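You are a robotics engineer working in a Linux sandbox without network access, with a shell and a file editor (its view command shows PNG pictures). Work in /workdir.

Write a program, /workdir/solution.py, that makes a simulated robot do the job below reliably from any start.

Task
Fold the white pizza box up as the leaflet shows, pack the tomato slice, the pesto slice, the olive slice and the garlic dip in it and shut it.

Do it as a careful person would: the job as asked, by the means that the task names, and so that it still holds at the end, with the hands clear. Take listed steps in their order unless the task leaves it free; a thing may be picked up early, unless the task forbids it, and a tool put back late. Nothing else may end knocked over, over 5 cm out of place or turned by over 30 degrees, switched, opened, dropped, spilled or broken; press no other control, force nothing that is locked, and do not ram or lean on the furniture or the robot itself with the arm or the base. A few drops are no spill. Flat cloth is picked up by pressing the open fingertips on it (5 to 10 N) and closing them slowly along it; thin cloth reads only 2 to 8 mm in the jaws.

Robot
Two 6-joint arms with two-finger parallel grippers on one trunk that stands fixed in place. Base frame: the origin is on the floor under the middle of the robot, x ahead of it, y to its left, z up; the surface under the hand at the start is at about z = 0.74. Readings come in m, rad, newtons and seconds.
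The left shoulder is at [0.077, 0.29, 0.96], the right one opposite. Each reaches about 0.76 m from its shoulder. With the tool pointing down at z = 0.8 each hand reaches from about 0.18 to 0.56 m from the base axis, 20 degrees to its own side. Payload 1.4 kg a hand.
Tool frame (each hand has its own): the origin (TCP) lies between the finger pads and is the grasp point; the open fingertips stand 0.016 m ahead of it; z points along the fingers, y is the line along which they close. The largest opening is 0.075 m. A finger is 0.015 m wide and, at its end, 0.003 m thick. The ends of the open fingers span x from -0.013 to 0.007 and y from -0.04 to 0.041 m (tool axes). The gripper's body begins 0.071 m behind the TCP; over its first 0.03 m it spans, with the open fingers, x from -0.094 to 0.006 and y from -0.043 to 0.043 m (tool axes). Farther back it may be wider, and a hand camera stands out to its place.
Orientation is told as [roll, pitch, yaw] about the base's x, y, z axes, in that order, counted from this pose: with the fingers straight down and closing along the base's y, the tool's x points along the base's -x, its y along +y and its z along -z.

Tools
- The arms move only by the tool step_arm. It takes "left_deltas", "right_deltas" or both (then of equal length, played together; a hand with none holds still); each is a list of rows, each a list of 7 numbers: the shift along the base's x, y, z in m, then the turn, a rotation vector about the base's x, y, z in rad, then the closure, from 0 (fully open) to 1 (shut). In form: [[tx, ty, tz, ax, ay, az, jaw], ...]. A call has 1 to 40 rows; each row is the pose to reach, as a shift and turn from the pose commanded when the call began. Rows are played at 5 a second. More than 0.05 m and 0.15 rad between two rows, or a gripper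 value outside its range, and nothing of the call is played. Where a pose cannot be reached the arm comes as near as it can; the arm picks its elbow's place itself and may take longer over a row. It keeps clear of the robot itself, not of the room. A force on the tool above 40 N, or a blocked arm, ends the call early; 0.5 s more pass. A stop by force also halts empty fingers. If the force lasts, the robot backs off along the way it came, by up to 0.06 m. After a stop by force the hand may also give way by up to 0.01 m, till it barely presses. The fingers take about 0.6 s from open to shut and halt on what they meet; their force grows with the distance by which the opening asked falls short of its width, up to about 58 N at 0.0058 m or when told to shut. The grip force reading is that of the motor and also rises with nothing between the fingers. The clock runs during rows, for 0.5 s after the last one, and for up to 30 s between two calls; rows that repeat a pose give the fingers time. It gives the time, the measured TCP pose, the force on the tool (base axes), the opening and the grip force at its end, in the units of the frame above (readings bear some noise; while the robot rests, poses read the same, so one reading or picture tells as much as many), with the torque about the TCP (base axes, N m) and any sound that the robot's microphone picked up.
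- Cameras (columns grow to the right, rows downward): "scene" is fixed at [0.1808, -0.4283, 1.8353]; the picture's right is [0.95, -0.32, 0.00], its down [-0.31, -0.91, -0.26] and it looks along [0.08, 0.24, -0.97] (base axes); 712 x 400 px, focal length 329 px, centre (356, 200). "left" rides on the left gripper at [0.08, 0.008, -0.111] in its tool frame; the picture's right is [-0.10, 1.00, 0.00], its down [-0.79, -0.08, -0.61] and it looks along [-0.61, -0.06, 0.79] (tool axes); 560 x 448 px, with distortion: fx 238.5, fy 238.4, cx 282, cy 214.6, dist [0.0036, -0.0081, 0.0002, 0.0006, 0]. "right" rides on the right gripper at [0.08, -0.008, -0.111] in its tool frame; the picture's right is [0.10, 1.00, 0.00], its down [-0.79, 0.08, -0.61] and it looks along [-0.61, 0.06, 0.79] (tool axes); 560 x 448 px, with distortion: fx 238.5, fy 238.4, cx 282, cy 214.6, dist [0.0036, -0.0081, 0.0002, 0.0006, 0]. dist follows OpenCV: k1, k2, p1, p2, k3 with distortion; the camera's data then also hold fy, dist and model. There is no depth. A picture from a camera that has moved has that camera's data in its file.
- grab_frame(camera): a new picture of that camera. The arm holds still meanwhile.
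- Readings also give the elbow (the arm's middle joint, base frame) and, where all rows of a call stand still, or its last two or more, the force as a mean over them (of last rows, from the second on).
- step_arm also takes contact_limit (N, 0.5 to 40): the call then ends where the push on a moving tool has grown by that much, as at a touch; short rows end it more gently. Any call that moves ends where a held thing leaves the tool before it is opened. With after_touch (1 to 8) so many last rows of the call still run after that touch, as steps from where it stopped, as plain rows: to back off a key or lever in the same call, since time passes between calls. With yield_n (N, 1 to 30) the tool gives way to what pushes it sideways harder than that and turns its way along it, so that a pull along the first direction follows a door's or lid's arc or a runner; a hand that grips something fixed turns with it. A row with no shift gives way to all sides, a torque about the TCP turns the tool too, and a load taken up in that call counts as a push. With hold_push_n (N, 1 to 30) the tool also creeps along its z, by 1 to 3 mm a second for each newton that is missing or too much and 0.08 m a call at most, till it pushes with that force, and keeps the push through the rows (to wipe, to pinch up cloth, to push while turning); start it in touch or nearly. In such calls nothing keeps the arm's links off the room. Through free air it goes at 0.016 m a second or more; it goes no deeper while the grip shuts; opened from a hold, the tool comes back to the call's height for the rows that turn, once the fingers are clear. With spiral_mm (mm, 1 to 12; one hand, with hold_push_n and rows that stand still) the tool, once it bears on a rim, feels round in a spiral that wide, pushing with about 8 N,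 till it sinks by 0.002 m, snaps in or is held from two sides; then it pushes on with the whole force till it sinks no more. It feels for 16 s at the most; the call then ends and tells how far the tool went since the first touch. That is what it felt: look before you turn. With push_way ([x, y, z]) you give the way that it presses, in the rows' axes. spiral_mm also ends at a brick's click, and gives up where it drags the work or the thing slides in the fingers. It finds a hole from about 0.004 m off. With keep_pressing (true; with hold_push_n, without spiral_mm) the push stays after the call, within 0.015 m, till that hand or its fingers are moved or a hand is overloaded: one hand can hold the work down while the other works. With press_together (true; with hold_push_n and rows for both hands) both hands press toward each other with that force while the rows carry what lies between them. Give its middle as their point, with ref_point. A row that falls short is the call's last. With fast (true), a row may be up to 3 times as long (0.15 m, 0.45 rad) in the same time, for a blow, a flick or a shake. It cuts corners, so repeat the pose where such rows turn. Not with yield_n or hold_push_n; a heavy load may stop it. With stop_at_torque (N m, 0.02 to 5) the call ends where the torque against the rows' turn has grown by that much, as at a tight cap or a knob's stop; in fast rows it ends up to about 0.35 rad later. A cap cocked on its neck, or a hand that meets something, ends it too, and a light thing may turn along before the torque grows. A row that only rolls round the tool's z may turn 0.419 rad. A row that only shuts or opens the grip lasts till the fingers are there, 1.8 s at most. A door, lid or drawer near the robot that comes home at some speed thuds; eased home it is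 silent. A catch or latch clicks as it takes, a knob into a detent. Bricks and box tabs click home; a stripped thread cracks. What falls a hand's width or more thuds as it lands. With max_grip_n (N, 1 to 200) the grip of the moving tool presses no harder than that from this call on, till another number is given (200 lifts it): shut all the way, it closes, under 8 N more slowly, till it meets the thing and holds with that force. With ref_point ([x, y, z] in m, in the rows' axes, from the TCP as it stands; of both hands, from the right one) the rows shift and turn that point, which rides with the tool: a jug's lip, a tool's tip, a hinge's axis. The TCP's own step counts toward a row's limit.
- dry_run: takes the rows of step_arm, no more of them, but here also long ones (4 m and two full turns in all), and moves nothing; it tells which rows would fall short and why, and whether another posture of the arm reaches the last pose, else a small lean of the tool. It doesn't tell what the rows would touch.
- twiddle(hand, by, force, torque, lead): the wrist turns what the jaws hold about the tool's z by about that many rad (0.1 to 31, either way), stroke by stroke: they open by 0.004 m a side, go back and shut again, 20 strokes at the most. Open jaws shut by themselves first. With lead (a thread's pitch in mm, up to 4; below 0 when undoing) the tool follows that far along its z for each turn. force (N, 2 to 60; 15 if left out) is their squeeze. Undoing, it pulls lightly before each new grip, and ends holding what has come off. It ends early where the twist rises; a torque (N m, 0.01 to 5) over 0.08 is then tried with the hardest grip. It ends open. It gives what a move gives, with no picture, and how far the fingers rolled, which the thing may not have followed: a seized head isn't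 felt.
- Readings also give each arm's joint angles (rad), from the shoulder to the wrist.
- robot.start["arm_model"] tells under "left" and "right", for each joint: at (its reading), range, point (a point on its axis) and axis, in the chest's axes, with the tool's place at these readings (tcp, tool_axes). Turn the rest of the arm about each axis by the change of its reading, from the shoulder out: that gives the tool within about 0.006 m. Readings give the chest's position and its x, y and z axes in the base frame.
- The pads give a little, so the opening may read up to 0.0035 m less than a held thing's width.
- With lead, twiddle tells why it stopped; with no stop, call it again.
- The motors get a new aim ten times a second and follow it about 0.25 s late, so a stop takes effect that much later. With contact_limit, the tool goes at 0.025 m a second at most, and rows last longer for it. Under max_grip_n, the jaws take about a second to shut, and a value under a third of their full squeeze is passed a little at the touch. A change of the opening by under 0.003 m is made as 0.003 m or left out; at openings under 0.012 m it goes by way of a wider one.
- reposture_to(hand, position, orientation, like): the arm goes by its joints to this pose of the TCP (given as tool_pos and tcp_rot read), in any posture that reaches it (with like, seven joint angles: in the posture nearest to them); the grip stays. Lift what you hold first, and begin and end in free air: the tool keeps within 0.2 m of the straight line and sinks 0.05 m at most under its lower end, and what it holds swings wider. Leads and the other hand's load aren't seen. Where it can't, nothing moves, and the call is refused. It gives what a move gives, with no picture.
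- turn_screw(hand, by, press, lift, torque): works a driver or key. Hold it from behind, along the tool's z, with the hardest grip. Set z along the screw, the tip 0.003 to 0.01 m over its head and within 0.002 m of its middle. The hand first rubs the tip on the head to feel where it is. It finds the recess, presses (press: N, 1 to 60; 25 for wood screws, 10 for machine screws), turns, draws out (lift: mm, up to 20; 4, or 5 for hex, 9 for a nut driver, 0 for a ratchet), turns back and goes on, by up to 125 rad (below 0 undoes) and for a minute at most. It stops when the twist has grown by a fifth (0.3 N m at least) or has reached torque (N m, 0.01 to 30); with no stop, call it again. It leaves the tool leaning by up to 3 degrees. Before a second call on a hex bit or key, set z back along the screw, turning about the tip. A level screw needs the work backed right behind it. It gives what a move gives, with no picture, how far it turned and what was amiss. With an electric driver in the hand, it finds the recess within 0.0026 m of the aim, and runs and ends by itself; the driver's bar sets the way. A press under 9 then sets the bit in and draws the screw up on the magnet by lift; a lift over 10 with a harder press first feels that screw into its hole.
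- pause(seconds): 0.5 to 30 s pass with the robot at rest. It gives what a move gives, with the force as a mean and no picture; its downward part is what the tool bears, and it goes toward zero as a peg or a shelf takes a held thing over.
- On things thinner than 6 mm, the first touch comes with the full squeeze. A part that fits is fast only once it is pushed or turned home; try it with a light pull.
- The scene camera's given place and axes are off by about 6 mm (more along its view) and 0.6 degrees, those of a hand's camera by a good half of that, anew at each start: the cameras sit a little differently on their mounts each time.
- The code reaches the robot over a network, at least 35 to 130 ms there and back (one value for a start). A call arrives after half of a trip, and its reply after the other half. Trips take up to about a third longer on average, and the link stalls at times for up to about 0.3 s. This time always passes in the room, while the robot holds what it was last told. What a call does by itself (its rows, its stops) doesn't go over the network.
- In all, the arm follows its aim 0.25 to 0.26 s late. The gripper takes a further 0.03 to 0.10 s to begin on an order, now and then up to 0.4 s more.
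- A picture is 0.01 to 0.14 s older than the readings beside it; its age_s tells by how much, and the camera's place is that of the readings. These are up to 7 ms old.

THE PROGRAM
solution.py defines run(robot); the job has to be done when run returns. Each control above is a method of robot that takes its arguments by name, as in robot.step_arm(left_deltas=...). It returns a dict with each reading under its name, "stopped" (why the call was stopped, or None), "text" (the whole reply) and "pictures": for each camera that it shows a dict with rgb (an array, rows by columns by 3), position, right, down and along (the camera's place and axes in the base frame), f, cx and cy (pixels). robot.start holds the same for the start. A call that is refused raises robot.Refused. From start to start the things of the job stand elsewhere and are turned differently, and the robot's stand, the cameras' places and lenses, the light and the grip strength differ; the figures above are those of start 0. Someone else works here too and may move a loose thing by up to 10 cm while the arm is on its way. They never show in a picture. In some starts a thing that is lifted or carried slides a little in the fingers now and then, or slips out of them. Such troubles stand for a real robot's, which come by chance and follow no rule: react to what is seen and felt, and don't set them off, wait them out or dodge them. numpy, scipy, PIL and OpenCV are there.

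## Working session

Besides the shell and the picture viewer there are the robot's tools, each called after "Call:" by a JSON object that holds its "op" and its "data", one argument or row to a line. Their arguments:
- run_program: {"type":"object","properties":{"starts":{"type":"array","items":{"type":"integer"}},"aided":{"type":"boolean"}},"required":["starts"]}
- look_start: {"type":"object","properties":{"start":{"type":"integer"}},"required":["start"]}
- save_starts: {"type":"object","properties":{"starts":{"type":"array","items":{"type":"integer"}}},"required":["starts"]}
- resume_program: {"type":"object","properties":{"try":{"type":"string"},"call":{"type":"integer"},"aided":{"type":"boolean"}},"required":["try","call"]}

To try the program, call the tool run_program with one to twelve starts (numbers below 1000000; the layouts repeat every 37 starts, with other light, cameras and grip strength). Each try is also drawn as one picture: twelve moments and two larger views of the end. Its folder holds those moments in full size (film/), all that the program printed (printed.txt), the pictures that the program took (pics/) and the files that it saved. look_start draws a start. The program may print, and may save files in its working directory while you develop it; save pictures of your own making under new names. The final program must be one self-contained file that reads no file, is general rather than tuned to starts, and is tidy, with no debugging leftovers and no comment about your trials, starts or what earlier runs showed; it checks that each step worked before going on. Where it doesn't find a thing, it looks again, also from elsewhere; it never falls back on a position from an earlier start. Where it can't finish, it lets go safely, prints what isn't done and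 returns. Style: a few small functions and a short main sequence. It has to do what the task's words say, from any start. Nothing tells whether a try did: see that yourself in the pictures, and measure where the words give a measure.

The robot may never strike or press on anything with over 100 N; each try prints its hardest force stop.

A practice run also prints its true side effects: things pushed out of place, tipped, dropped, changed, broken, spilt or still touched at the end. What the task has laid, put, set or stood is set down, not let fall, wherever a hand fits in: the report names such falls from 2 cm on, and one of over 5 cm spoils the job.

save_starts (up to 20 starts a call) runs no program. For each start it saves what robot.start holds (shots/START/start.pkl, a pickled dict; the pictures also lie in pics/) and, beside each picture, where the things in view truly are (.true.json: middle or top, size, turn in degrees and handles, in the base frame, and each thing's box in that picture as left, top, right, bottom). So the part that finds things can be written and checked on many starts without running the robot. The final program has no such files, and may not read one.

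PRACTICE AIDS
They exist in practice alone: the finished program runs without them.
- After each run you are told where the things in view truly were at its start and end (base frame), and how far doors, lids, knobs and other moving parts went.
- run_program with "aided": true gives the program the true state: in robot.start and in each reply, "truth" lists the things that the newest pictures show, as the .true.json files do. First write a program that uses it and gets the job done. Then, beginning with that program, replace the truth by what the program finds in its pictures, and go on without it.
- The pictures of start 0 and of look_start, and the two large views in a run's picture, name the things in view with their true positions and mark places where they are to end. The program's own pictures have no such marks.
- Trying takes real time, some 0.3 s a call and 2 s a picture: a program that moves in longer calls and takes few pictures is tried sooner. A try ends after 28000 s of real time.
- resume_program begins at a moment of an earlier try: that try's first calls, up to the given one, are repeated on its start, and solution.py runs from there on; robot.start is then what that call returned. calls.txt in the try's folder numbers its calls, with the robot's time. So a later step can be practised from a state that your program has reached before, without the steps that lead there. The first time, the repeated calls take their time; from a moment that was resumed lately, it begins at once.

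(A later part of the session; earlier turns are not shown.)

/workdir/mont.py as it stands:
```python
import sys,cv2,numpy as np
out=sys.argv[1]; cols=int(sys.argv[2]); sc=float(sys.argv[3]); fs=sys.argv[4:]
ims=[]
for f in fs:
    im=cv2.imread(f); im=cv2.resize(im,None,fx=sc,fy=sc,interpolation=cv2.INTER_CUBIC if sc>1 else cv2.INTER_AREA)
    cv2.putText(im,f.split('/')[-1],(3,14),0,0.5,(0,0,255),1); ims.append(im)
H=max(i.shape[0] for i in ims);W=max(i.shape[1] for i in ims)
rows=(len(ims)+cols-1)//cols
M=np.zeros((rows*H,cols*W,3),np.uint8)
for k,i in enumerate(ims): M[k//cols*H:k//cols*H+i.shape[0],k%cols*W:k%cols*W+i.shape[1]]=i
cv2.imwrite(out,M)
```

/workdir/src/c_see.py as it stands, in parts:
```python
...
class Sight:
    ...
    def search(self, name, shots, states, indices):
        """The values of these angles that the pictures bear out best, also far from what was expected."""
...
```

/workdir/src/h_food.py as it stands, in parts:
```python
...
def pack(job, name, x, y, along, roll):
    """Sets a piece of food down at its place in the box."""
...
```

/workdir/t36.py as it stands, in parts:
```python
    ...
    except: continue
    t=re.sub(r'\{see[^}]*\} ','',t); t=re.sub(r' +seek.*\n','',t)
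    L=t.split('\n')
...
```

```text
truly, at the start (base frame, m): white pizza box middle [0.474, -0.077, 0.741], turned 159.0 degrees; tomato slice middle [0.337, 0.147, 0.749], turned -81.0 degrees; white pizza box inside top [0.473, -0.079, 0.743], turned 159.0 degrees; pesto slice middle [0.378, 0.3, 0.749], turned -5.0 degrees; olive slice middle [0.679, 0.194, 0.749], turned 92.0 degrees; garlic dip middle [0.564, 0.331, 0.751], turned 96.0 degrees; white pizza box right side middle [0.364, -0.034, 0.741], turned to 0.0 degrees (shut 90.0, open 0.0); white pizza box right back ear middle [0.319, -0.148, 0.741], turned to 0.0 degrees (shut 90.0, open 0.0); white pizza box right front ear middle [0.408, 0.08, 0.741], turned to -0.0 degrees (shut 90.0, open 0.0); white pizza box back wall middle [0.429, -0.192, 0.741], turned to -0.0 degrees (shut 90.0, open 0.0); white pizza box right lid wing middle [0.284, -0.266, 0.741], turned to 0.0 degrees (shut 90.0, open 0.0); white pizza box front wall middle [0.519, 0.038, 0.741], turned to -0.0 degrees (shut 90.0, open 0.0); white pizza box wall top middle [0.529, 0.066, 0.741], turned to -0.0 degrees (shut 90.0, open 0.0); white pizza box inner wall middle [0.54, 0.093, 0.741], turned to -0.0 degrees (shut 90.0, open 0.0); white pizza box lid middle [0.386, -0.302, 0.741], turned to 0.0 degrees (shut 90.0, open 0.0); white pizza box left side middle [0.584, -0.12, 0.741], turned to 0.0 degrees (shut 90.0, open 0.0)
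truly, at the end (base frame, m): white pizza box middle [0.407, -0.091, 0.741], turned -177.0 degrees; tomato slice middle [0.459, -0.116, 0.752], turned -177.0 degrees; white pizza box inside top [0.407, -0.093, 0.743], turned -177.0 degrees; pesto slice middle [0.354, -0.121, 0.752], turned -176.0 degrees; olive slice middle [0.406, -0.07, 0.752], turned 3.0 degrees; garlic dip middle [0.41, -0.161, 0.754], turned 67.0 degrees; white pizza box right back ear middle [0.349, -0.188, 0.768], turned to 90.3 degrees (shut 90.0, open 0.0); white pizza box back wall middle [0.412, -0.188, 0.768], turned to 90.2 degrees (shut 90.0, open 0.0); white pizza box left back ear middle [0.474, -0.181, 0.768], turned to 90.1 degrees (shut 90.0, open 0.0); white pizza box right lid wing middle [0.319, -0.098, 0.77], turned to 88.0 degrees (shut 90.0, open 0.0); white pizza box right side middle [0.315, -0.096, 0.768], turned to 89.5 degrees (shut 90.0, open 0.0); white pizza box lid middle [0.407, -0.096, 0.791], turned to 91.8 degrees (shut 90.0, open 0.0); white pizza box wall top middle [0.402, 0.002, 0.795], turned to 86.5 degrees (shut 90.0, open 0.0); white pizza box right front ear middle [0.339, -0.001, 0.768], turned to 89.6 degrees (shut 90.0, open 0.0); white pizza box front wall middle [0.402, 0.005, 0.768], turned to 89.5 degrees (shut 90.0, open 0.0); white pizza box inner wall middle [0.402, -0.002, 0.769], turned to 92.7 degrees (shut 90.0, open 0.0)
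truly, parts that move: white pizza box right side turns from 90 (shut) to 0 (open) degrees: 0 at the start, 0 to 139.8 on the way, 89.5 at the end; white pizza box right back ear turns from 90 (shut) to 0 (open) degrees: 0 at the start, -10.8 to 155.3 on the way, 90.3 at the end; white pizza box right front ear turns from 90 (shut) to 0 (open) degrees: -0 at the start, -10.8 to 148.1 on the way, 89.6 at the end; white pizza box back wall turns from 90 (shut) to 0 (open) degrees: -0 at the start, -0.6 to 90.2 on the way, 90.2 at the end; white pizza box right lid wing turns from 90 (shut) to 0 (open) degrees: 0 at the start, 0 to 148.4 on the way, 88 at the end; white pizza box front wall turns from 90 (shut) to 0 (open) degrees: -0 at the start, -0.1 to 90.6 on the way, 89.5 at the end; white pizza box wall top turns from 90 (shut) to 0 (open) degrees: -0 at the start, -0 to 88 on the way, 86.5 at the end; white pizza box inner wall turns from 90 (shut) to 0 (open) degrees: -0 at the start, -0.1 to 122.8 on the way, 92.7 at the end

start 1016: the program ran to its end; ended at 1676 s after 671 calls; force stops 2, the hardest at 40 N; side effects: none; picture: runs/107_start1016/film.png
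truly, at the start (base frame, m): white pizza box middle [0.411, -0.225, 0.741], turned -155.0 degrees; tomato slice middle [0.248, 0.057, 0.749], turned -168.0 degrees; white pizza box inside top [0.411, -0.226, 0.743], turned -155.0 degrees; pesto slice middle [0.299, 0.264, 0.749], turned 119.0 degrees; olive slice middle [0.444, 0.127, 0.749], turned -87.0 degrees; garlic dip middle [0.362, 0.039, 0.751], turned -154.0 degrees; white pizza box right front ear middle [0.252, -0.164, 0.741], turned to -0.0 degrees (shut 90.0, open 0.0); white pizza box inner wall middle [0.333, -0.059, 0.741], turned to -0.0 degrees (shut 90.0, open 0.0); white pizza box front wall middle [0.359, -0.113, 0.741], turned to -0.0 degrees (shut 90.0, open 0.0); white pizza box wall top middle [0.346, -0.086, 0.741], turned to -0.0 degrees (shut 90.0, open 0.0); white pizza box right side middle [0.304, -0.275, 0.741], turned to 0.0 degrees (shut 90.0, open 0.0); white pizza box left front ear middle [0.466, -0.064, 0.741], turned to -0.0 degrees (shut 90.0, open 0.0); white pizza box left side middle [0.518, -0.175, 0.741], turned to 0.0 degrees (shut 90.0, open 0.0); white pizza box right back ear middle [0.356, -0.386, 0.741], turned to 0.0 degrees (shut 90.0, open 0.0); white pizza box back wall middle [0.463, -0.337, 0.741], turned to -0.0 degrees (shut 90.0, open 0.0); white pizza box left back ear middle [0.57, -0.286, 0.741], turned to 0.0 degrees (shut 90.0, open 0.0)
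truly, at the end (base frame, m): white pizza box middle [0.387, -0.094, 0.741], turned -179.0 degrees; tomato slice middle [0.444, -0.118, 0.752], turned -179.0 degrees; white pizza box inside top [0.387, -0.096, 0.743], turned -179.0 degrees; pesto slice middle [0.333, -0.118, 0.752], turned 1.0 degrees; olive slice middle [0.386, -0.071, 0.752], turned -179.0 degrees; garlic dip middle [0.386, -0.162, 0.754], turned 159.0 degrees; white pizza box right back ear middle [0.326, -0.189, 0.768], turned to 89.8 degrees (shut 90.0, open 0.0); white pizza box back wall middle [0.389, -0.192, 0.768], turned to 87.6 degrees (shut 90.0, open 0.0); white pizza box left back ear middle [0.451, -0.186, 0.768], turned to 89.8 degrees (shut 90.0, open 0.0); white pizza box right lid wing middle [0.3, -0.099, 0.775], turned to 90.9 degrees (shut 90.0, open 0.0); white pizza box lid middle [0.387, -0.101, 0.796], turned to 91.4 degrees (shut 90.0, open 0.0); white pizza box right side middle [0.295, -0.096, 0.768], turned to 89.5 degrees (shut 90.0, open 0.0); white pizza box wall top middle [0.385, 0.0, 0.795], turned to 85.7 degrees (shut 90.0, open 0.0); white pizza box right front ear middle [0.322, -0.002, 0.768], turned to 89.6 degrees (shut 90.0, open 0.0); white pizza box front wall middle [0.385, 0.003, 0.768], turned to 89.5 degrees (shut 90.0, open 0.0); white pizza box inner wall middle [0.385, -0.004, 0.769], turned to 93.5 degrees (shut 90.0, open 0.0)
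truly, parts that move: white pizza box right front ear turns from 90 (shut) to 0 (open) degrees: -0 at the start, -27 to 144.6 on the way, 89.6 at the end; white pizza box inner wall turns from 90 (shut) to 0 (open) degrees: -0 at the start, -0.1 to 121.4 on the way, 93.5 at the end; white pizza box front wall turns from 90 (shut) to 0 (open) degrees: -0 at the start, -0.1 to 90.5 on the way, 89.5 at the end; white pizza box wall top turns from 90 (shut) to 0 (open) degrees: -0 at the start, -0.1 to 87.5 on the way, 85.7 at the end; white pizza box right side turns from 90 (shut) to 0 (open) degrees: 0 at the start, 0 to 147.6 on the way, 89.5 at the end; white pizza box left front ear turns from 90 (shut) to 0 (open) degrees: -0 at the start, -10.9 to 149 on the way, 89.6 at the end; white pizza box left side turns from 90 (shut) to 0 (open) degrees: 0 at the start, 0 to 141.3 on the way, 89.5 at the end; white pizza box right back ear turns from 90 (shut) to 0 (open) degrees: 0 at the start, -27.4 to 152.4 on the way, 89.8 at the end

start 1020: the program ran to its end; ended at 1564 s after 600 calls; force stops 1, the hardest at 40 N; side effects: none; picture: runs/107_start1020/film.png
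truly, at the start (base frame, m): white pizza box middle [0.5, -0.159, 0.741], turned -172.0 degrees; tomato slice middle [0.305, 0.07, 0.749], turned 35.0 degrees; white pizza box inside top [0.5, -0.161, 0.743], turned -172.0 degrees; pesto slice middle [0.308, 0.192, 0.749], turned 77.0 degrees; olive slice middle [0.447, 0.132, 0.749], turned -88.0 degrees; garlic dip middle [0.464, 0.293, 0.751], turned 83.0 degrees; white pizza box right front ear middle [0.366, -0.055, 0.741], turned to -0.0 degrees (shut 90.0, open 0.0); white pizza box right side middle [0.383, -0.176, 0.741], turned to 0.0 degrees (shut 90.0, open 0.0); white pizza box inner wall middle [0.474, 0.021, 0.741], turned to -0.0 degrees (shut 90.0, open 0.0); white pizza box front wall middle [0.483, -0.037, 0.741], turned to -0.0 degrees (shut 90.0, open 0.0); white pizza box wall top middle [0.478, -0.008, 0.741], turned to -0.0 degrees (shut 90.0, open 0.0); white pizza box right back ear middle [0.401, -0.297, 0.741], turned to 0.0 degrees (shut 90.0, open 0.0); white pizza box back wall middle [0.518, -0.281, 0.741], turned to -0.0 degrees (shut 90.0, open 0.0); white pizza box left front ear middle [0.6, -0.021, 0.741], turned to -0.0 degrees (shut 90.0, open 0.0); white pizza box left side middle [0.617, -0.143, 0.741], turned to 0.0 degrees (shut 90.0, open 0.0); white pizza box right lid wing middle [0.428, -0.417, 0.741], turned to 0.0 degrees (shut 90.0, open 0.0)
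truly, at the end (base frame, m): white pizza box middle [0.388, -0.093, 0.741], turned -177.0 degrees; tomato slice middle [0.444, -0.115, 0.752], turned 3.0 degrees; white pizza box inside top [0.388, -0.094, 0.743], turned -177.0 degrees; pesto slice middle [0.334, -0.122, 0.752], turned 4.0 degrees; olive slice middle [0.386, -0.07, 0.752], turned -177.0 degrees; garlic dip middle [0.392, -0.162, 0.754], turned 57.0 degrees; white pizza box right back ear middle [0.331, -0.189, 0.768], turned to 89.8 degrees (shut 90.0, open 0.0); white pizza box back wall middle [0.393, -0.19, 0.768], turned to 87.6 degrees (shut 90.0, open 0.0); white pizza box left back ear middle [0.455, -0.182, 0.768], turned to 90.0 degrees (shut 90.0, open 0.0); white pizza box right lid wing middle [0.301, -0.101, 0.775], turned to 90.2 degrees (shut 90.0, open 0.0); white pizza box lid middle [0.388, -0.1, 0.795], turned to 91.8 degrees (shut 90.0, open 0.0); white pizza box right side middle [0.296, -0.098, 0.768], turned to 89.5 degrees (shut 90.0, open 0.0); white pizza box wall top middle [0.383, 0.001, 0.795], turned to 86.0 degrees (shut 90.0, open 0.0); white pizza box right front ear middle [0.321, -0.003, 0.768], turned to 89.6 degrees (shut 90.0, open 0.0); white pizza box front wall middle [0.383, 0.004, 0.768], turned to 89.5 degrees (shut 90.0, open 0.0); white pizza box inner wall middle [0.383, -0.003, 0.769], turned to 93.2 degrees (shut 90.0, open 0.0)
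truly, parts that move: white pizza box right front ear turns from 90 (shut) to 0 (open) degrees: -0 at the start, -31.2 to 146.2 on the way, 89.6 at the end; white pizza box right side turns from 90 (shut) to 0 (open) degrees: 0 at the start, 0 to 149.1 on the way, 89.5 at the end; white pizza box inner wall turns from 90 (shut) to 0 (open) degrees: -0 at the start, -0.1 to 123 on the way, 93.2 at the end; white pizza box front wall turns from 90 (shut) to 0 (open) degrees: -0 at the start, -0.1 to 90.6 on the way, 89.5 at the end; white pizza box wall top turns from 90 (shut) to 0 (open) degrees: -0 at the start, -0.1 to 87.7 on the way, 86 at the end; white pizza box right back ear turns from 90 (shut) to 0 (open) degrees: 0 at the start, -14.1 to 151.2 on the way, 89.8 at the end; white pizza box back wall turns from 90 (shut) to 0 (open) degrees: -0 at the start, -0.4 to 87.6 on the way, 87.6 at the end; white pizza box left front ear turns from 90 (shut) to 0 (open) degrees: -0 at the start, -7 to 150.4 on the way, 89.6 at the end

start 1024: the program ran to its end; ended at 1575 s after 613 calls; force stops 0; side effects: none; picture: runs/107_start1024/film.png
truly, at the start (base frame, m): white pizza box middle [0.355, -0.214, 0.741], turned -179.0 degrees; tomato slice middle [0.233, 0.076, 0.749], turned -18.0 degrees; white pizza box inside top [0.355, -0.216, 0.743], turned -179.0 degrees; pesto slice middle [0.42, 0.182, 0.749], turned -128.0 degrees; olive slice middle [0.503, 0.031, 0.749], turned -111.0 degrees; garlic dip middle [0.606, 0.141, 0.751], turned 11.0 degrees; white pizza box right side middle [0.237, -0.216, 0.741], turned to 0.0 degrees (shut 90.0, open 0.0); white pizza box front wall middle [0.353, -0.091, 0.741], turned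 to -0.0 degrees (shut 90.0, open 0.0); white pizza box left side middle [0.473, -0.213, 0.741], turned to 0.0 degrees (shut 90.0, open 0.0); white pizza box back wall middle [0.356, -0.338, 0.741], turned to -0.0 degrees (shut 90.0, open 0.0); white pizza box wall top middle [0.353, -0.061, 0.741], turned to -0.0 degrees (shut 90.0, open 0.0); white pizza box right front ear middle [0.235, -0.093, 0.741], turned to -0.0 degrees (shut 90.0, open 0.0); white pizza box inner wall middle [0.352, -0.032, 0.741], turned to -0.0 degrees (shut 90.0, open 0.0); white pizza box right back ear middle [0.238, -0.338, 0.741], turned to 0.0 degrees (shut 90.0, open 0.0); white pizza box left front ear middle [0.471, -0.09, 0.741], turned to -0.0 degrees (shut 90.0, open 0.0); white pizza box left back ear middle [0.474, -0.335, 0.741], turned to 0.0 degrees (shut 90.0, open 0.0)
truly, at the end (base frame, m): white pizza box middle [0.386, -0.097, 0.741], turned -178.0 degrees; tomato slice middle [0.445, -0.123, 0.752], turned 2.0 degrees; white pizza box inside top [0.386, -0.099, 0.743], turned -178.0 degrees; pesto slice middle [0.331, -0.126, 0.752], turned -177.0 degrees; olive slice middle [0.385, -0.077, 0.752], turned -178.0 degrees; garlic dip middle [0.389, -0.167, 0.754], turned -34.0 degrees; white pizza box right back ear middle [0.327, -0.192, 0.768], turned to 91.3 degrees (shut 90.0, open 0.0); white pizza box back wall middle [0.389, -0.194, 0.768], turned to 90.5 degrees (shut 90.0, open 0.0); white pizza box left back ear middle [0.451, -0.187, 0.768], turned to 91.3 degrees (shut 90.0, open 0.0); white pizza box right lid wing middle [0.299, -0.102, 0.77], turned to 91.0 degrees (shut 90.0, open 0.0); white pizza box right side middle [0.294, -0.101, 0.768],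 turned to 89.5 degrees (shut 90.0, open 0.0); white pizza box lid middle [0.386, -0.102, 0.791], turned to 91.6 degrees (shut 90.0, open 0.0); white pizza box wall top middle [0.382, -0.004, 0.795], turned to 85.5 degrees (shut 90.0, open 0.0); white pizza box right front ear middle [0.32, -0.006, 0.768], turned to 89.6 degrees (shut 90.0, open 0.0); white pizza box front wall middle [0.382, -0.001, 0.768], turned to 89.5 degrees (shut 90.0, open 0.0); white pizza box inner wall middle [0.382, -0.008, 0.769], turned to 93.7 degrees (shut 90.0, open 0.0)
truly, parts that move: white pizza box right side turns from 90 (shut) to 0 (open) degrees: 0 at the start, 0 to 142 on the way, 89.5 at the end; white pizza box front wall turns from 90 (shut) to 0 (open) degrees: -0 at the start, -0.1 to 90.5 on the way, 89.5 at the end; white pizza box left side turns from 90 (shut) to 0 (open) degrees: 0 at the start, 0 to 143.5 on the way, 89.5 at the end; white pizza box back wall turns from 90 (shut) to 0 (open) degrees: -0 at the start, -0.3 to 90.5 on the way, 90.5 at the end; white pizza box wall top turns from 90 (shut) to 0 (open) degrees: -0 at the start, -0 to 87.3 on the way, 85.5 at the end; white pizza box right front ear turns from 90 (shut) to 0 (open) degrees: -0 at the start, -12.3 to 143.8 on the way, 89.6 at the end; white pizza box inner wall turns from 90 (shut) to 0 (open) degrees: -0 at the start, -0 to 124 on the way, 93.7 at the end; white pizza box right back ear turns from 90 (shut) to 0 (open) degrees: 0 at the start, -12.6 to 151.9 on the way, 91.3 at the end
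```

```bash
cd /workdir && cat runs/107_start1004/printed.txt | head; cat runs/107_start1008/printed.txt | head -5; ls runs/107_start1004 runs/107_start1004/film; ls runs/107_start1004/pics | wc -l; cat src/h_food.py
```

```text
runs/107_start1004:
calls.txt
film
film.png
pics
printed.txt
solution.py

runs/107_start1004/film:
00_0s.png
01_39s.png
02_93s.png
03_148s.png
04_225s.png
05_338s.png
06_537s.png
07_751s.png
08_930s.png
09_1095s.png
10_1353s.png
11_1506s.png
290


# ---------------------------------------------------------------- the food

# The hand leans toward its camera by tilt and to its right by roll, and grips `along` ahead of the food's middle.
Grip = namedtuple("Grip", "tilt along roll")
ANY_GRIP = [Grip(tilt, along, 0) for along in (0, -15, 15) for tilt in (15, 0, 30, 42, -15)]
PLACES = [(0, -71, 0, 0), (55.5, -28, 0, 14), (-55, -28, 0, -14), (0, 20, -24, 0)]          # in the box: X, Y, along, roll
ROW = np.array([(322, 252, -78), (400, 252, -78), (478, 252, -78), (556, 252, -78)])
WIDE = 66.3                                                                                  # of the fingers round a piece
ASIDE = 182                                                                                  # food beyond this y is out of the way


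def food_points(name, place):
    """Points all over the top of a piece of food."""
    corners = outline(name)
    rim = np.vstack(np.linspace(corners, np.roll(corners, -1, 0), 1 if name == DIP else 15, endpoint=False))
    flat = np.vstack([rim * share for share in (1, 0.7, 0.4, 0.1)]) @ turn(Z, place[2])[:2, :2].T + place[:2]
    return np.c_[flat, np.full(len(flat), TABLE + 22)]


def food_room(job, name, points):
    """Least distance of points from the pieces of food other than this one."""
    others = [food_points(*food) for food in job.foods.items() if food[0] != name]
    return cdist(np.maximum(points, (-1e4, -1e4, TABLE + 22)), np.vstack([*others, np.zeros(3)])).min()


def spot_food(job, picture, name, middle, reach, level=0):
    """Score above the least that is believed, and place of a piece of food in a picture."""
    score, place = find_food(name, job.sight.prepare("left", picture), *job.sight.camera("left", picture, job.sight.state),
                             middle, reach, level)
    return score - 0.58, place


def overhead(job, x, y):
    """A picture from the left hand, as steeply from above this place as the arm allows."""
    return job.snap("left", max(job.views("left", np.array([x, y, TABLE])), key=lambda aim: aim.point[2] - 30 * abs(aim.rot[1, 0])))


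def survey(job, names):
    """Looks over the table from one place after another, till it has seen these pieces of food."""
    best = dict.fromkeys(names, 0)
    spots = [(430, 260), (430, 40), (580, 170), (280, 130), (300, 380), (500, 400), (300, -80), (540, -100)]
    for spot in [job.foods[name][:2] for name in names if name in job.foods] + spots + list(np.add(spots, 35)):
        picture = overhead(job, *spot)
        job.sight.new_slack(1.2)
        for name in names:
            score, place = spot_food(job, picture, name, spot, 250)
            if score > best[name]:
                best[name], job.foods[name] = score, place
        if min(best.values()) > 0:
            return
    raise Failed(f"the {min(best, key=best.get)} is not to be seen")


def still_there(job, name, aim, within):
    """Looks at a piece of food from close by; False if it has to be planned for anew."""
    picture, old = job.snap("left", aim), job.foods[name]
    job.sight.new_slack(1.2)
    score, new = spot_food(job, picture, name, old, 110)
    note(None, f'{name[:3]} {score:.2f} moved {(new - old)[:2]} err {(new - job.robot.food(name))[:2]}', end=' ')
    unmoved = np.hypot(*(new - old)[:2]) < within and (name == DIP or abs(sin(new[2] - old[2])) < 0.15)
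    if score < -0.25 * unmoved:
        survey(job, [name])
        return False
    job.foods[name] = new
    return unmoved


def hand_on(spot, grip, height=0.0, gap=OPEN):
    """The hand round food that lies at spot (x, y, the hand's heading), or height above it."""
    frame, rise = turn(Z, spot[2]), 4.5 + 6 * abs(sin(grip.tilt)) + 33 * abs(sin(grip.roll))
    return Aim([*spot[:2], TABLE + rise + height] + frame @ X * (grip.along + 2 * sin(grip.tilt)),
               frame @ turn(X, grip.roll) @ turn(Y, -grip.tilt) @ DOWN, gap)


def carry_path(job, spot, goal, grip):
    """Aims that carry food level from spot to goal, no higher than the other food and the box's walls ask."""
    spots = np.linspace(spot, goal, 9)
    high = 72 + abs(grip.along) if job.sight.angle("front wall") > 45 else 35       # held off its middle, a slice may droop
    heights = np.interp(np.hypot(*(spots - job.place)[:, :2].T), (200, 250), (high, 35))
    return [hand_on(stop, grip, height, job.arms["left"].ordered_gap) for stop, height in zip(spots, heights)]


def grasps(job, name, grips):
    """The spots and grips at which the left hand can take a piece of food."""
    x, y, yaw = job.foods[name]
    headings = range(-150, 121, 30) if name == DIP else [(yaw + turned + 200) % 360 - 200 for turned in (90, -90)]
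    for grip in grips:
        for heading in sorted(headings, key=lambda heading: abs(heading + 60)):
            aims = [hand_on((x, y, heading), grip, height, gap) for height, gap in ((0, WIDE), (60, OPEN))]
            if job.arms["left"].margin(aims) > 0.06 and job.room(aims) > 8 and food_room(job, name, hand_at(aims[0])) > 3:
                yield (x, y, heading), grip


def plan_carry(job, name, grips, goals):
    """The first spot, grip and goal with which the left hand can carry a piece of food, or None."""
    return next(((spot, grip, np.array(goal, float)) for spot, grip in grasps(job, name, grips) for goal in goals
                 if job.arms["left"].margin(carry_path(job, spot, goal, grip) + [hand_on(goal, grip)]) > 0.04), None)


def carry(arm, aims, speed):
    """Moves the hand with its fingers as they are; False if it is stopped or holds nothing."""
    aims = [aim._replace(gap=arm.ordered_gap) for aim in aims]
    return arm.squeeze > 0.7 and arm.move(aims, speed=speed, wait=0.2) and arm.squeeze > 0.7


def fetch(job, name, spot, grip, goal):
    """Takes a piece of food and brings it over goal. Gives a picture of the fresh grip; None if the piece has moved or is lost."""
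    arm = job.arms["left"]
    for height, within in ((60, 15), (HEIGHT[name] + 5, 7)):
        if not still_there(job, name, hand_on(spot, grip, height), within):
            return None
        x, y, yaw = job.foods[name]
        spot = x, y, spot[2] + (name != DIP) * ((yaw - spot[2]) % 180 - 90)
    arm.move([hand_on(spot, grip, height, WIDE) for height in (HEIGHT[name] + 3, 0)], speed=60, wait=0.2)
    arm.move([hand_on(spot, grip, 0, 0)], wait=2.4, grip=7 if name == DIP else 4.6)
    note(None, f'{tuple(grip)} gap {arm.gap:.1f}/{arm.squeeze:.1f}')
    arm.keep_gap(ease=name != DIP and arm.gap < 40.2 and arm.squeeze > 5.5)
    gripped = job.grab("left")
    if 30 < arm.gap < 55 and carry(arm, carry_path(job, spot, goal, grip), 150):
        return gripped
    back_off(job)
    survey(job, [name])
    return None


def droops(job, gripped):
    """Whether the slice between the left fingers looks different than in the picture of the fresh grip."""
    u, v = np.int32(project(gripped, *job.sight.mount["left"], TIP * Z))
    then, now = (cv2.GaussianBlur(np.log(np.float32(picture["rgb"]) + 4), (0, 0), 2.5) for picture in (gripped, job.grab("left")))
    match = cv2.matchTemplate(now[v - 20:v + 40, u - 28:u + 28], then[v - 10:v + 30, u - 18:u + 18], cv2.TM_CCOEFF_NORMED)
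    note(None, f'alike {match.max():.2f}', end=' ')
    return match.max() < 0.7


def back_off(job):
    """Opens the left hand where it is, and lifts it clear of the food and the walls."""
    point, rot = job.arms["left"].where()
    job.arms["left"].move([Aim(point, rot, 58)] * 3 + [Aim(np.r_[point[:2], max(point[2], TABLE + 75)], rot, 58)], speed=90)


def set_down(job, name, goal, grip, level=0):
    """Lowers the food onto goal, without pressing it down; beside a wall it comes in slanting, from the middle of the box."""
    arm = job.arms["left"]
    entry = goal + job.way(-0.4 * grip.roll, 0.8 * abs(grip.roll))
    way = [(entry, level + 60), (goal, level + 24)] if level else [(goal, 30)]
    if (carry(arm, [hand_on(spot, grip, height) for spot, height in [*way, (goal, level + 14)]], 90)
            and carry(arm, [hand_on(goal, grip, level + 3)], 40)):
        note(None, f'down {arm.gap:.1f}/{arm.squeeze:.1f}', end=' ')
        arm.move([hand_on(goal, grip, level + 3, 58)] * 4 + [hand_on(goal, grip, level + 25, 58)], speed=50)
        arm.move([carry_path(job, goal, goal, grip)[0]], speed=120)
    else:
        back_off(job)
    job.foods[name] = np.add(goal, (0, 0, 90))


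def slide_path(job, name, pull, rot, level=0):
    """Aims that draw a piece of food along by pull, under a light press of the fingertips."""
    lengthwise = (name != DIP) * (unit(pull) @ turn(Z, job.foods[name][2]) @ Y) ** 4
    spot = np.r_[job.foods[name][:2], TABLE + level + HEIGHT[name]] + (8 + 17 * lengthwise) * unit(pull)
    return [Aim(spot + share * pull + height * Z, rot, 12, (4, 0, TIP), push * (0.3 * share * unit(pull) - Z)) for share, height, push in
            ((0, 55, 0), (0, 10, 0), (0, 0, 0), (0, 0, 3), (0, 0, 3), (1, 0, 3), (1, 0, 3), (1, 2, 0), (1, 55, 0))]


def draw_in(job, name):
    """Slides a piece of food that no grip reaches toward the middle of the table."""
    middle = np.r_[job.foods[name][:2], TABLE]
    pulls = [turn(Z, swing) @ unit((400, 200, TABLE) - middle) * length for length in (70, 40) for swing in (0, 35, -35, 70, -70)]
    pull = max(pulls, key=lambda pull: min(food_room(job, name, food_points(name, job.foods[name]) + pull), 25))
    leans = [turn(Z, way) @ X * lean for lean in (10, 22, 34, 44) for way in range(0, 360, 30)]
    ways = [(hand, slide_path(job, name, pull, facing(bearing(hand, middle) + swing, lean)))
            for hand in HANDS for lean in leans for swing in (0, 60, -60)]
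    hand, path = max(ways, key=lambda way: min(job.arms[way[0]].margin(way[1][::2]), job.room(way[1][2:6:3]) / 100, 0.08))
    job.rest(other(hand))
    job.travel(hand, path[0])
    job.arms[hand].move(path[1:], speed=50)
    note(job, f'slid {pull} {job.robot.food(name) - job.foods[name]}', hand=hand)
    job.rest("right")
    survey(job, [name])


def park(job, names):
    """One step toward getting these pieces into the row beside the work, where they are easy to take."""
    if not any(any(grasps(job, name, ANY_GRIP)) for name in names):
        return draw_in(job, names[0])
    untidy = [name for name, place in job.foods.items() if place[1] > ASIDE and cdist([place[:2]], ROW[:, :2]).min() > 9]
    anywhere = [(x, y, heading) for y in (250, 290, 330) for heading in (-80, 0) for x in range(320, 580, 20)]
    for pieces, places in ((names, ROW), (untidy, ROW), (names, anywhere), (untidy, anywhere[::-1])):
        for name in pieces:
            goals = [goal for goal in places if food_room(job, name, food_points(name, np.add(goal, (0, 0, 90)))) > 20]
            plan = plan_carry(job, name, ANY_GRIP, goals)
            if plan:
                return fetch(job, name, *plan) and set_down(job, name, plan[2], plan[1])
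    draw_in(job, (untidy + names)[0])


def clear_table(job):
    survey(job, FOODS)
    for _ in range(16):
        stray = [name for name in FOODS if food_points(name, job.foods[name])[:, 1].min() < ASIDE]
        if not stray:
            return job.rest("left")
        park(job, sorted(stray, key=lambda name: -job.foods[name][1]))
    raise Failed("the food is still in the way")


def lies_in_place(job, name, x, y):
    """Looks whether a piece of food lies at its place in the box, and slides it there if it is a little off."""
    for slides_left in (3, 2, 1, 0):
        picture = overhead(job, *job.at(x, y)[:2])
        job.sight.fit("left", [picture])
        score, job.foods[name] = spot_food(job, picture, name, job.at(x, y), 45, CARD)
        if score < -0.05:
            job.foods[name] = job.at(x, y)
            survey(job, [name])
        pull = np.r_[job.at(x, y)[:2] - job.foods[name][:2], 0]
        note(None, f'  in box {score:.2f} pull {(pull @ turn(Z, job.yaw))[:2]} true {job.robot.food(name, True)}')
        if np.hypot(*(job.foods[name] - job.place)[:2]) > 110:
            return False
        if not slides_left or abs(pull @ job.way(1, 0)) < 3.8 and abs(pull @ job.way(0, 1)) < 6:
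            return np.linalg.norm(pull) < 20
        path = slide_path(job, name, pull, facing(job.yaw - 90, job.way(-x / 4, 28)), CARD)
        job.travel("left", path[0])
        job.arms["left"].move(path[1:], speed=30)


def pack(job, name, x, y, along, roll):
    """Sets a piece of food down at its place in the box."""
    def goal():
        return np.r_[job.at(x - roll / 10, y - along / 8)[:2], job.yaw - 90]

    for _ in range(8):
        plan = plan_carry(job, name, [Grip(tilt, along, 0) for tilt in (30, 25, 34)], [goal()])
        if not plan:
            park(job, [name])
        elif gripped := fetch(job, name, *plan):
            spot, grip, over = plan
            job.sight.load = food_points(name, over + (0, 0, 90)) + (68 + abs(along)) * Z
            try:
                job.approach("left", carry_path(job, over, over, grip)[0])
                if along and droops(job, gripped):
                    raise Failed(f"the {name} hangs askew in the fingers")
            except Failed:
                job.arms["left"].move(carry_path(job, over, spot, grip), speed=150)
                set_down(job, name, spot, grip)
                raise
            finally:
                job.sight.load = None
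            set_down(job, name, goal(), grip._replace(roll=roll), CARD)
            if lies_in_place(job, name, x, y):
                return
    raise Failed(f"the {name} is not packed")


def pack_all(job):
    """Packs the pieces one after another; those that were packed before a mishap are looked at anew."""
    job.rest("right")
    for name, place in zip([DIP, *SLICES], PLACES):
        if name not in job.packed or not lies_in_place(job, name, *place[:2]):
            pack(job, name, *place)
            job.packed.add(name)
            save(job, 'pack' + name[:6])
```

View /workdir/runs/107_start1004/film.png

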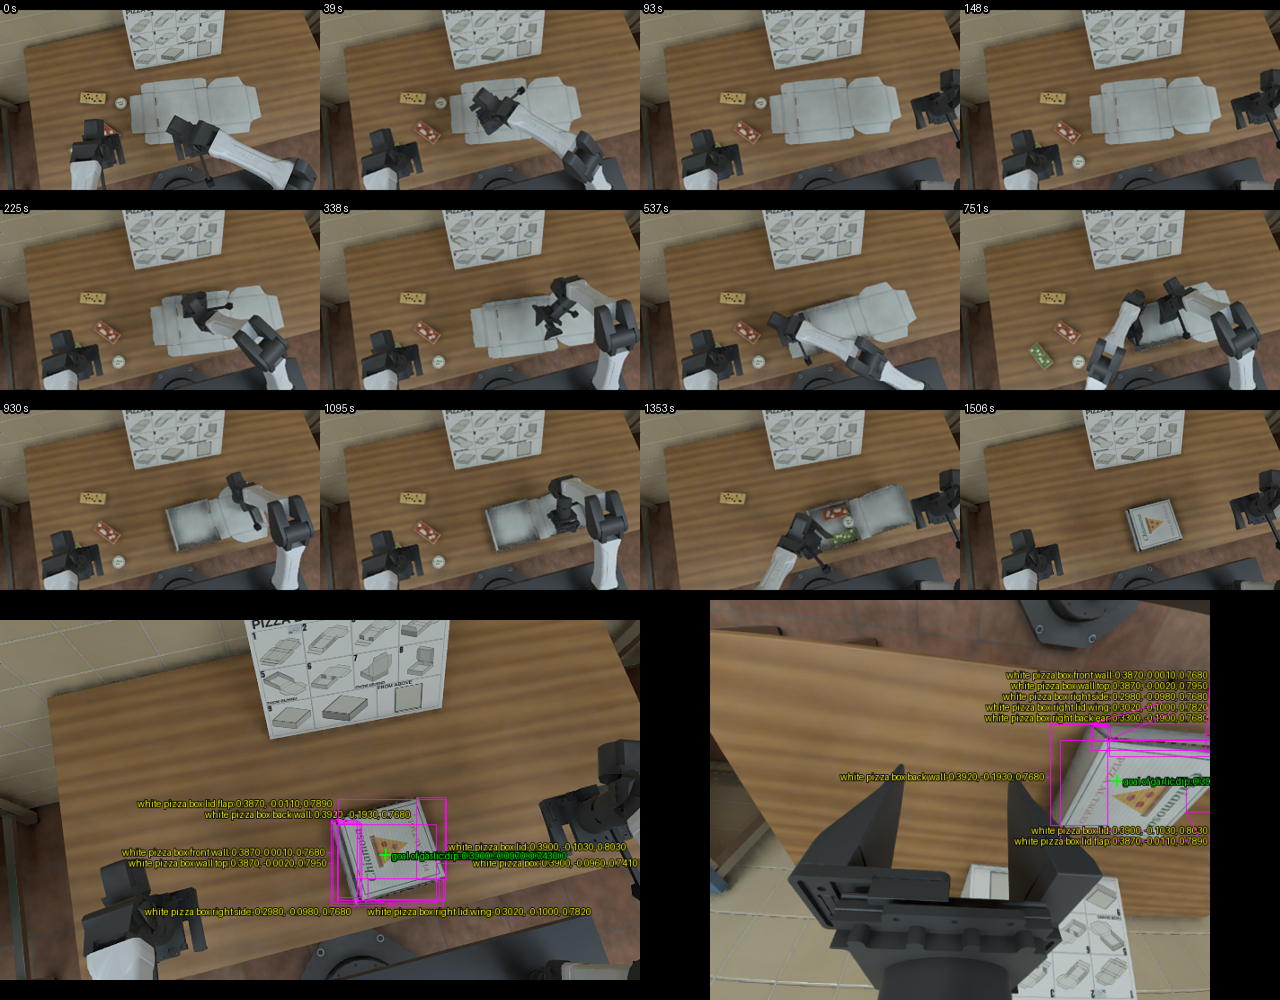

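```bash
cd /workdir && ls runs/107_start1004/pics/*.png | tail -16; sed -n '515,560p' runs/107_start1004/calls.txt | awk '{printf "%s %s %s; ", $1,$2,$4}'; grep -n "def outline" -A14 src/d_find.py; grep -n "HEIGHT" src/d_find.py
```

```text
runs/107_start1004/pics/542_left.png
runs/107_start1004/pics/544_left.png
runs/107_start1004/pics/547_left.png
runs/107_start1004/pics/550_left.png
runs/107_start1004/pics/556_left.png
runs/107_start1004/pics/561_left.png
runs/107_start1004/pics/565_left.png
runs/107_start1004/pics/567_left.png
runs/107_start1004/pics/569_left.png
runs/107_start1004/pics/572_left.png
runs/107_start1004/pics/575_left.png
runs/107_start1004/pics/576_left.png
runs/107_start1004/pics/582_left.png
runs/107_start1004/pics/586_left.png
runs/107_start1004/pics/613_right.png
runs/107_start1004/pics/615_right.png
515 1389.1 step_arm; 516 1389.3 grab_frame; 517 1395.3 step_arm; 518 1396.5 step_arm; 519 1396.6 grab_frame; 520 1400.4 grab_frame; 521 1402.5 step_arm; 522 1403.7 step_arm; 523 1406.0 step_arm; 524 1407.2 step_arm; 525 1413.0 step_arm; 526 1413.2 grab_frame; 527 1419.5 step_arm; 528 1425.0 step_arm; 529 1425.2 grab_frame; 530 1426.7 step_arm; 531 1429.0 step_arm; 532 1430.4 step_arm; 533 1435.6 step_arm; 534 1442.0 step_arm; 535 1443.1 step_arm; 536 1444.1 step_arm; 537 1445.0 step_arm; 538 1445.8 step_arm; 539 1446.7 step_arm; 540 1447.9 step_arm; 541 1448.8 step_arm; 542 1449.8 step_arm; 543 1450.7 step_arm; 544 1451.5 step_arm; 545 1452.4 step_arm; 546 1454.1 step_arm; 547 1455.6 step_arm; 548 1461.1 step_arm; 549 1463.3 step_arm; 550 1465.2 step_arm; 551 1467.3 step_arm; 552 1475.9 step_arm; 553 1477.2 step_arm; 554 1482.2 step_arm; 555 1488.2 step_arm; 556 1488.6 grab_frame; 557 1495.6 step_arm; 558 1495.8 grab_frame; 559 1506.0 step_arm; 45:def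 outline(name, grown=0):
46-    """Corners of a piece of food; a slice lies along its own y axis."""
47-    if name == DIP:
48-        return (25.5 + grown) * np.c_[cos(np.arange(0, 360, 15)), sin(np.arange(0, 360, 15))]
49-    return np.array(whole([(25 + grown, 57.5 + grown), (25 + grown, -57.5 - grown)]))
50-
51-
52-def colours(rgb):
53-    """Hue (0 is yellow, 90 red) and saturation."""
54-    red, green, blue = np.moveaxis(np.log(rgb + 4), -1, 0)
55-    return np.degrees(np.arctan2(red - green, green - blue)), np.hypot(red - green, green - blue)
56-
57-
58-def ramp(values, middle, width):
59-    return np.clip((values - middle) / width + 0.5, 0, 1)
41:HEIGHT = dict(zip(FOODS, (18, 18, 18, 22)))
101:        rim, sink = -1, HEIGHT[name] / eye[2]            # its sides may look like its top
119:    view, shown = top_view(shot, eye, axes, corner, (int(2 * (reach + 70) / CELL),) * 2, CELL, TABLE + level + HEIGHT[name])
```

```bash
cd /workdir && P=runs/107_start1004/pics && python3 mont.py v/m.png 3 0.8 $P/567_left.png $P/569_left.png $P/572_left.png $P/575_left.png $P/576_left.png $P/582_left.png $P/586_left.png $P/613_right.png $P/615_right.png
```

```text
(no output)
```

View /workdir/v/m.png

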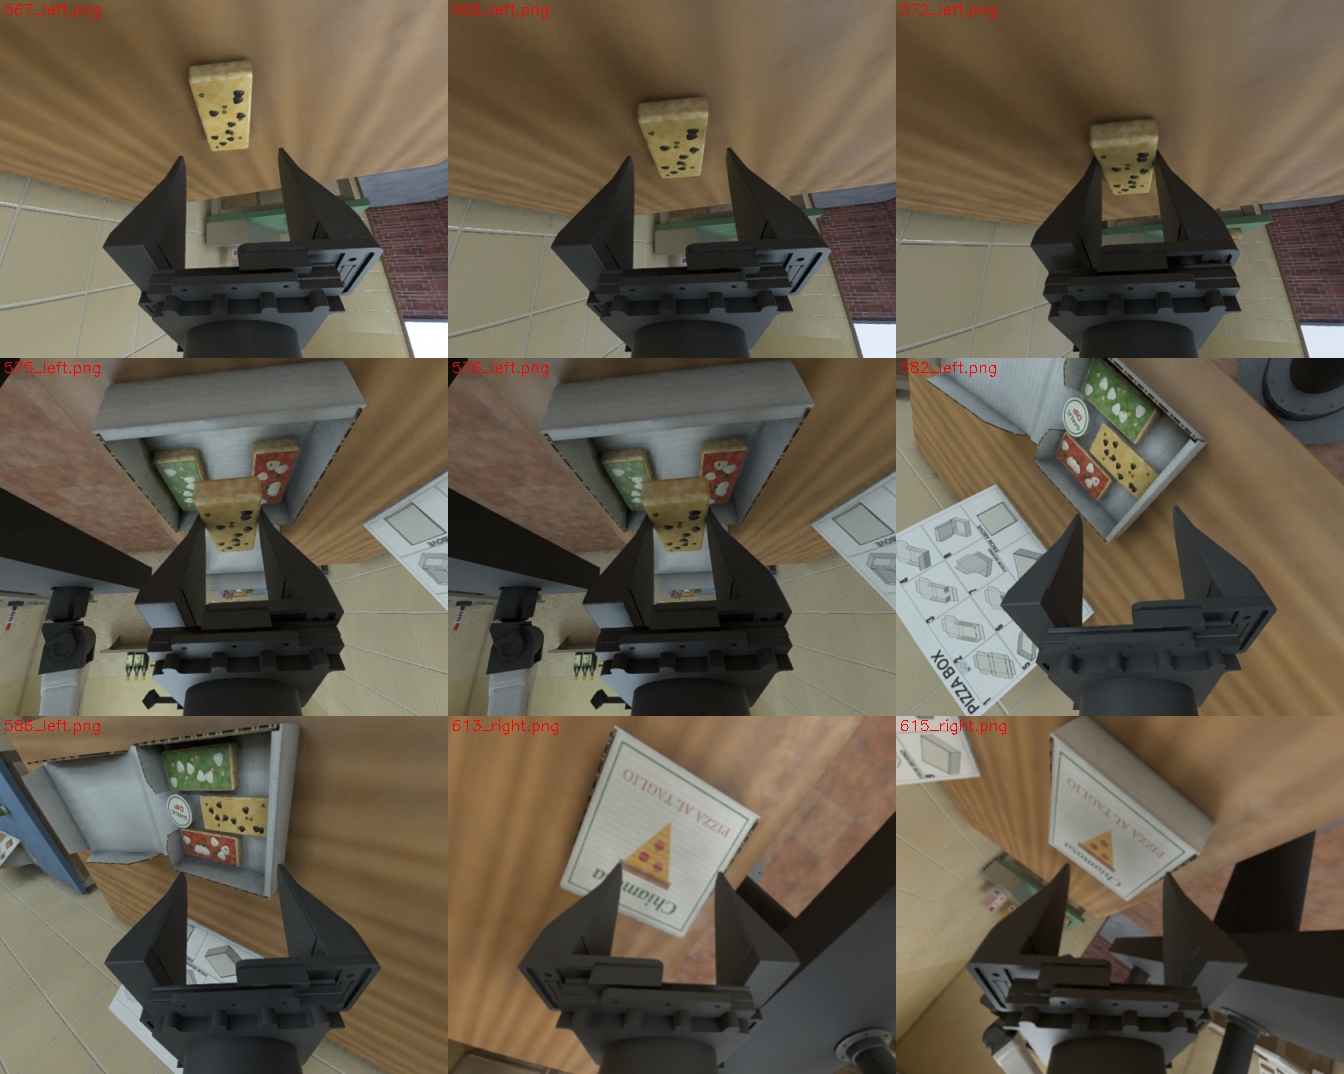

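```bash
cd /workdir && for d in runs/089_start* runs/087_start* runs/08[0-6]_start*; do [ -f $d/printed.txt ] && sed -E 's/\{see[^}]*\} //g' $d/printed.txt | awk -v d=$d '/in box/{l=$0; sub(/.*in box/,"",l); a=a " ;" l} /== packolive/{print d, a; a=""} /== pack(gar|tom|pes)/{a=""}' | cut -c1-200; done; python3 - <<'EOF'
import re
EOF
```

```text
runs/089_start112  ; 0.23 pull [-3.2 -2. ] true [ 2 21 12  0  0]
runs/089_start113  ; 0.20 pull [-0.4 -4.2] true [ 0 25 12  0  0]
runs/089_start117  ; 0.17 pull [ 0.9 -4.6] true [-2 25 12  0  0]
runs/089_start118  ; 0.24 pull [ 0.  -5.2] true [-1 27 12  0  0]
runs/089_start121  ; 0.23 pull [-1.1 -1. ] true [-2 20 12  1  0]
runs/089_start122  ; 0.25 pull [-0.9 -3.7] true [ 0 23 12  0  0]
runs/089_start125  ; 0.23 pull [-3.7 -3.9] true [ 2 25 12  1  0]
runs/089_start126  ; 0.24 pull [-4.  2.] true [ 4 17 12 -1  0] ; 0.22 pull [-3.1  1.1] true [ 3 18 12  0  0]
runs/089_start127  ; 0.17 pull [ 2.6 -3.9] true [-1 25 12  0  0]
runs/089_start130  ; 0.32 pull [-0.9  0.8] true [  0 -70  14  47   0] ; 0.27 pull [-0.1 -1.6] true [ 55 -25  12   0   0] ; 0.31 pull [-2.1  1.2] true [-53 -28  12   0   0] ; 0.24 pull [-1.1 -3.9] true
runs/089_start89  ; 0.23 pull [-3.6 -2.5] true [ 3 23 12  0  0]
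runs/089_start91  ; 0.24 pull [-2.1 -2.3] true [ 1 21 12  0  0]
runs/087_start74  ; 0.18 pull [-0.1 -1.7] true [ 0 22 12  0  0]
runs/087_start77  ; 0.23 pull [-2.8  0.1] true [ 1 19 12  0  0]
runs/087_start78  ; 0.23 pull [-0.3 -2.7] true [-1 22 12  1  0]
runs/087_start79  ; 0.25 pull [-3.8 -3.2] true [ 0 24 12  1  0]
runs/087_start82  ; 0.24 pull [-1.  -2.6] true [ 1 22 12  1  0]
runs/087_start83  ; 0.19 pull [ 0.8 -1.4] true [-1 21 12  1  0]
runs/087_start86  ; 0.24 pull [-0.6 -3.3] true [ 0 23 12  0  0]
runs/087_start87  ; 0.19 pull [-0.1 -2.9] true [-1 23 12  1  0]
runs/087_start89  ; 0.23 pull [-3.5 -4.5] true [ 2 26 12  0  0]
runs/087_start91  ; -0.04 pull [-21.5 -51.4] true [ -4  71  52   7 138] ; 0.08 pull [-23.3 -52.5] true [ -3  72  50   0 134] ; -0.06 pull [  0.7 -72.2] true [-13  76  53   0 129]
runs/087_start92  ; 0.16 pull [ 0.7 -3.8] true [-2 25 12  1  0]
runs/087_start93  ; 0.20 pull [-4.2 -0.5] true [ 2 20 12  0  0] ; 0.21 pull [-3.5 -0.3] true [ 2 20 12  0  0]
runs/081_start14  ; 0.23 pull [ 0.6 -2.2] true [-2 22 12  0  0]
runs/081_start38  ; 0.25 pull [-1.8 -3. ] true [-1 22 12  0  0]
runs/081_start39  ; 0.23 pull [-0.9 -2.9] true [-1 22 12  1  0]
runs/081_start40  ; 0.22 pull [-1.7  0.6] true [ 1 19 12  0  0]
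runs/081_start43  ; 0.22 pull [-2.1 -4.7] true [ 0 25 12  0  0]
runs/081_start44  ; 0.23 pull [-2.1 -2.4] true [ 1 24 12  1  0]
runs/081_start47  ; 0.24 pull [-1.9 -3.3] true [ 0 24 12  1  0]
runs/081_start48  ; 0.13 pull [ 4.7 -4.3] true [-3 25 12  1  0] ; 0.14 pull [ 4.6 -4.2] true [-3 25 12  1  0] ; 0.16 pull [ 0.1 -3.4] true [-2 24 12  1  0]
runs/081_start49  ; 0.03 pull [-5.   5.9] true [-1 17 22  3 25] ; 0.09 pull [2.5 2.6] true [-5 19 18  3 21]
runs/081_start53  ; 0.29 pull [-4.1 -1.2] true [ 4 21 12  0  0] ; 0.29 pull [-3.8 -1.2] true [ 3 21 12  0  0]
runs/081_start54  ; 0.25 pull [-1.  -2.3] true [ 0 21 12  0  0]
```

```bash
cd /workdir && cat > t42.py <<'EOF'
import re, glob, numpy as np
from collections import defaultdict
first = defaultdict(list)
for f in sorted(glob.glob('runs/0[7-9]*_start*/printed.txt')):
    seq = []
    for l in open(f):
        for m in re.finditer(r'in box (\S+) pull \[([^\]]*)\] true \[([^\]]*)\]', l):
            seq.append((np.array(m[2].split(), float), np.array(m[3].split(), float)))
        m = re.search(r'== pack(garlic|tomato|pesto|olive)', l)
        if m and seq:
            if len(seq) < 4 and np.abs(seq[0][0]).max() < 15:
                if f > 'runs/081': first[m[1]].append(np.r_[seq[0][0], seq[0][1][:2]])
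                for a, b in zip(seq, seq[1:]):
                    if a[1][4] == 0: print(f[5:18], m[1], a[0], 'moved', a[0] - b[0])
            seq = []
for k, v in first.items():
    v = np.array(v); print(k, len(v), v.mean(0).round(1), v.std(0).round(1), v.min(0), v.max(0))
EOF
python3 t42.py | tail -50
```

```text
073_start10/p olive [ 7.4 -3. ] moved [ 4.5 -0.6]
073_start15/p pesto [-7.6 -0.5] moved [-1.9 -0.1]
073_start15/p pesto [-5.7 -0.4] moved [-0.8 -0.2]
074_start38/p tomato [4.7 1.4] moved [0.3 0.1]
074_start38/p tomato [4.4 1.3] moved [ 0.5 -0.3]
074_start46/p pesto [-12.5   4.6] moved [-6.9  1.2]
074_start46/p pesto [-5.6  3.4] moved [-0.5  0.4]
079_start14/p olive [-3.9 -3.7] moved [-0.2 -0.4]
079_start15/p tomato [-4.2 -4. ] moved [-0.4 -0.1]
079_start42/p pesto [-6.6  7.9] moved [-1.8  2.5]
079_start42/p pesto [-4.8  5.4] moved [-1.   0.3]
079_start47/p olive [-5.5 -3.8] moved [-1.9 -1.5]
079_start50/p pesto [-5.9 -0.5] moved [-0.8 -0.2]
079_start50/p pesto [-5.1 -0.3] moved [-2.2 -0.5]
079_start8/pr pesto [-3.9  1. ] moved [-1.8 -0.2]
081_start48/p olive [ 4.7 -4.3] moved [ 0.1 -0.1]
081_start48/p olive [ 4.6 -4.2] moved [ 4.5 -0.8]
081_start49/p tomato [-5.9 -4.5] moved [-2.6 -2.2]
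081_start53/p olive [-4.1 -1.2] moved [-0.3  0. ]
087_start89/p garlic [-4.2 -3.4] moved [-0.9 -1.8]
087_start89/p pesto [-5.9 -3.5] moved [-4.  -2.5]
087_start93/p tomato [-6.7  1.3] moved [-2.2  0.3]
087_start93/p tomato [-4.5  1. ] moved [-0.3  0.5]
087_start93/p olive [-4.2 -0.5] moved [-0.7 -0.2]
089_start112/ pesto [-4.2  0.7] moved [-0.6 -0.2]
089_start118/ tomato [ 5.  -4.2] moved [ 2.9 -3. ]
089_start125/ pesto [-4.6 -3.2] moved [-1.2 -1. ]
089_start126/ olive [-4.  2.] moved [-0.9  0.9]
089_start89/p tomato [-5.  -6.6] moved [-2.  -2.7]
089_start89/p pesto [-5.6 -3.8] moved [-4.2 -4.2]
garlic 35 [ -1.   -0.6   0.1 -69.5] [1.6 2.1 1.7 2.1] [ -4.2  -5.5  -6.  -75. ] [  3.1   4.6   3.  -65. ]
tomato 35 [ -1.1  -1.2  55.5 -26. ] [2.1 2.7 2.2 2.8] [ -6.7  -6.6  49.  -33. ] [  5.    5.2  62.  -21. ]
pesto 35 [ -1.1  -1.2 -54.1 -26. ] [1.9 2.2 1.7 2.1] [ -5.9  -4.  -58.  -31. ] [  1.9   4.  -50.  -23. ]
olive 33 [-1.4 -2.4  0.2 22.5] [2.1 2.2 1.7 2.4] [-5.  -5.2 -3.  17. ] [ 4.7  5.9  4.  27. ]
```

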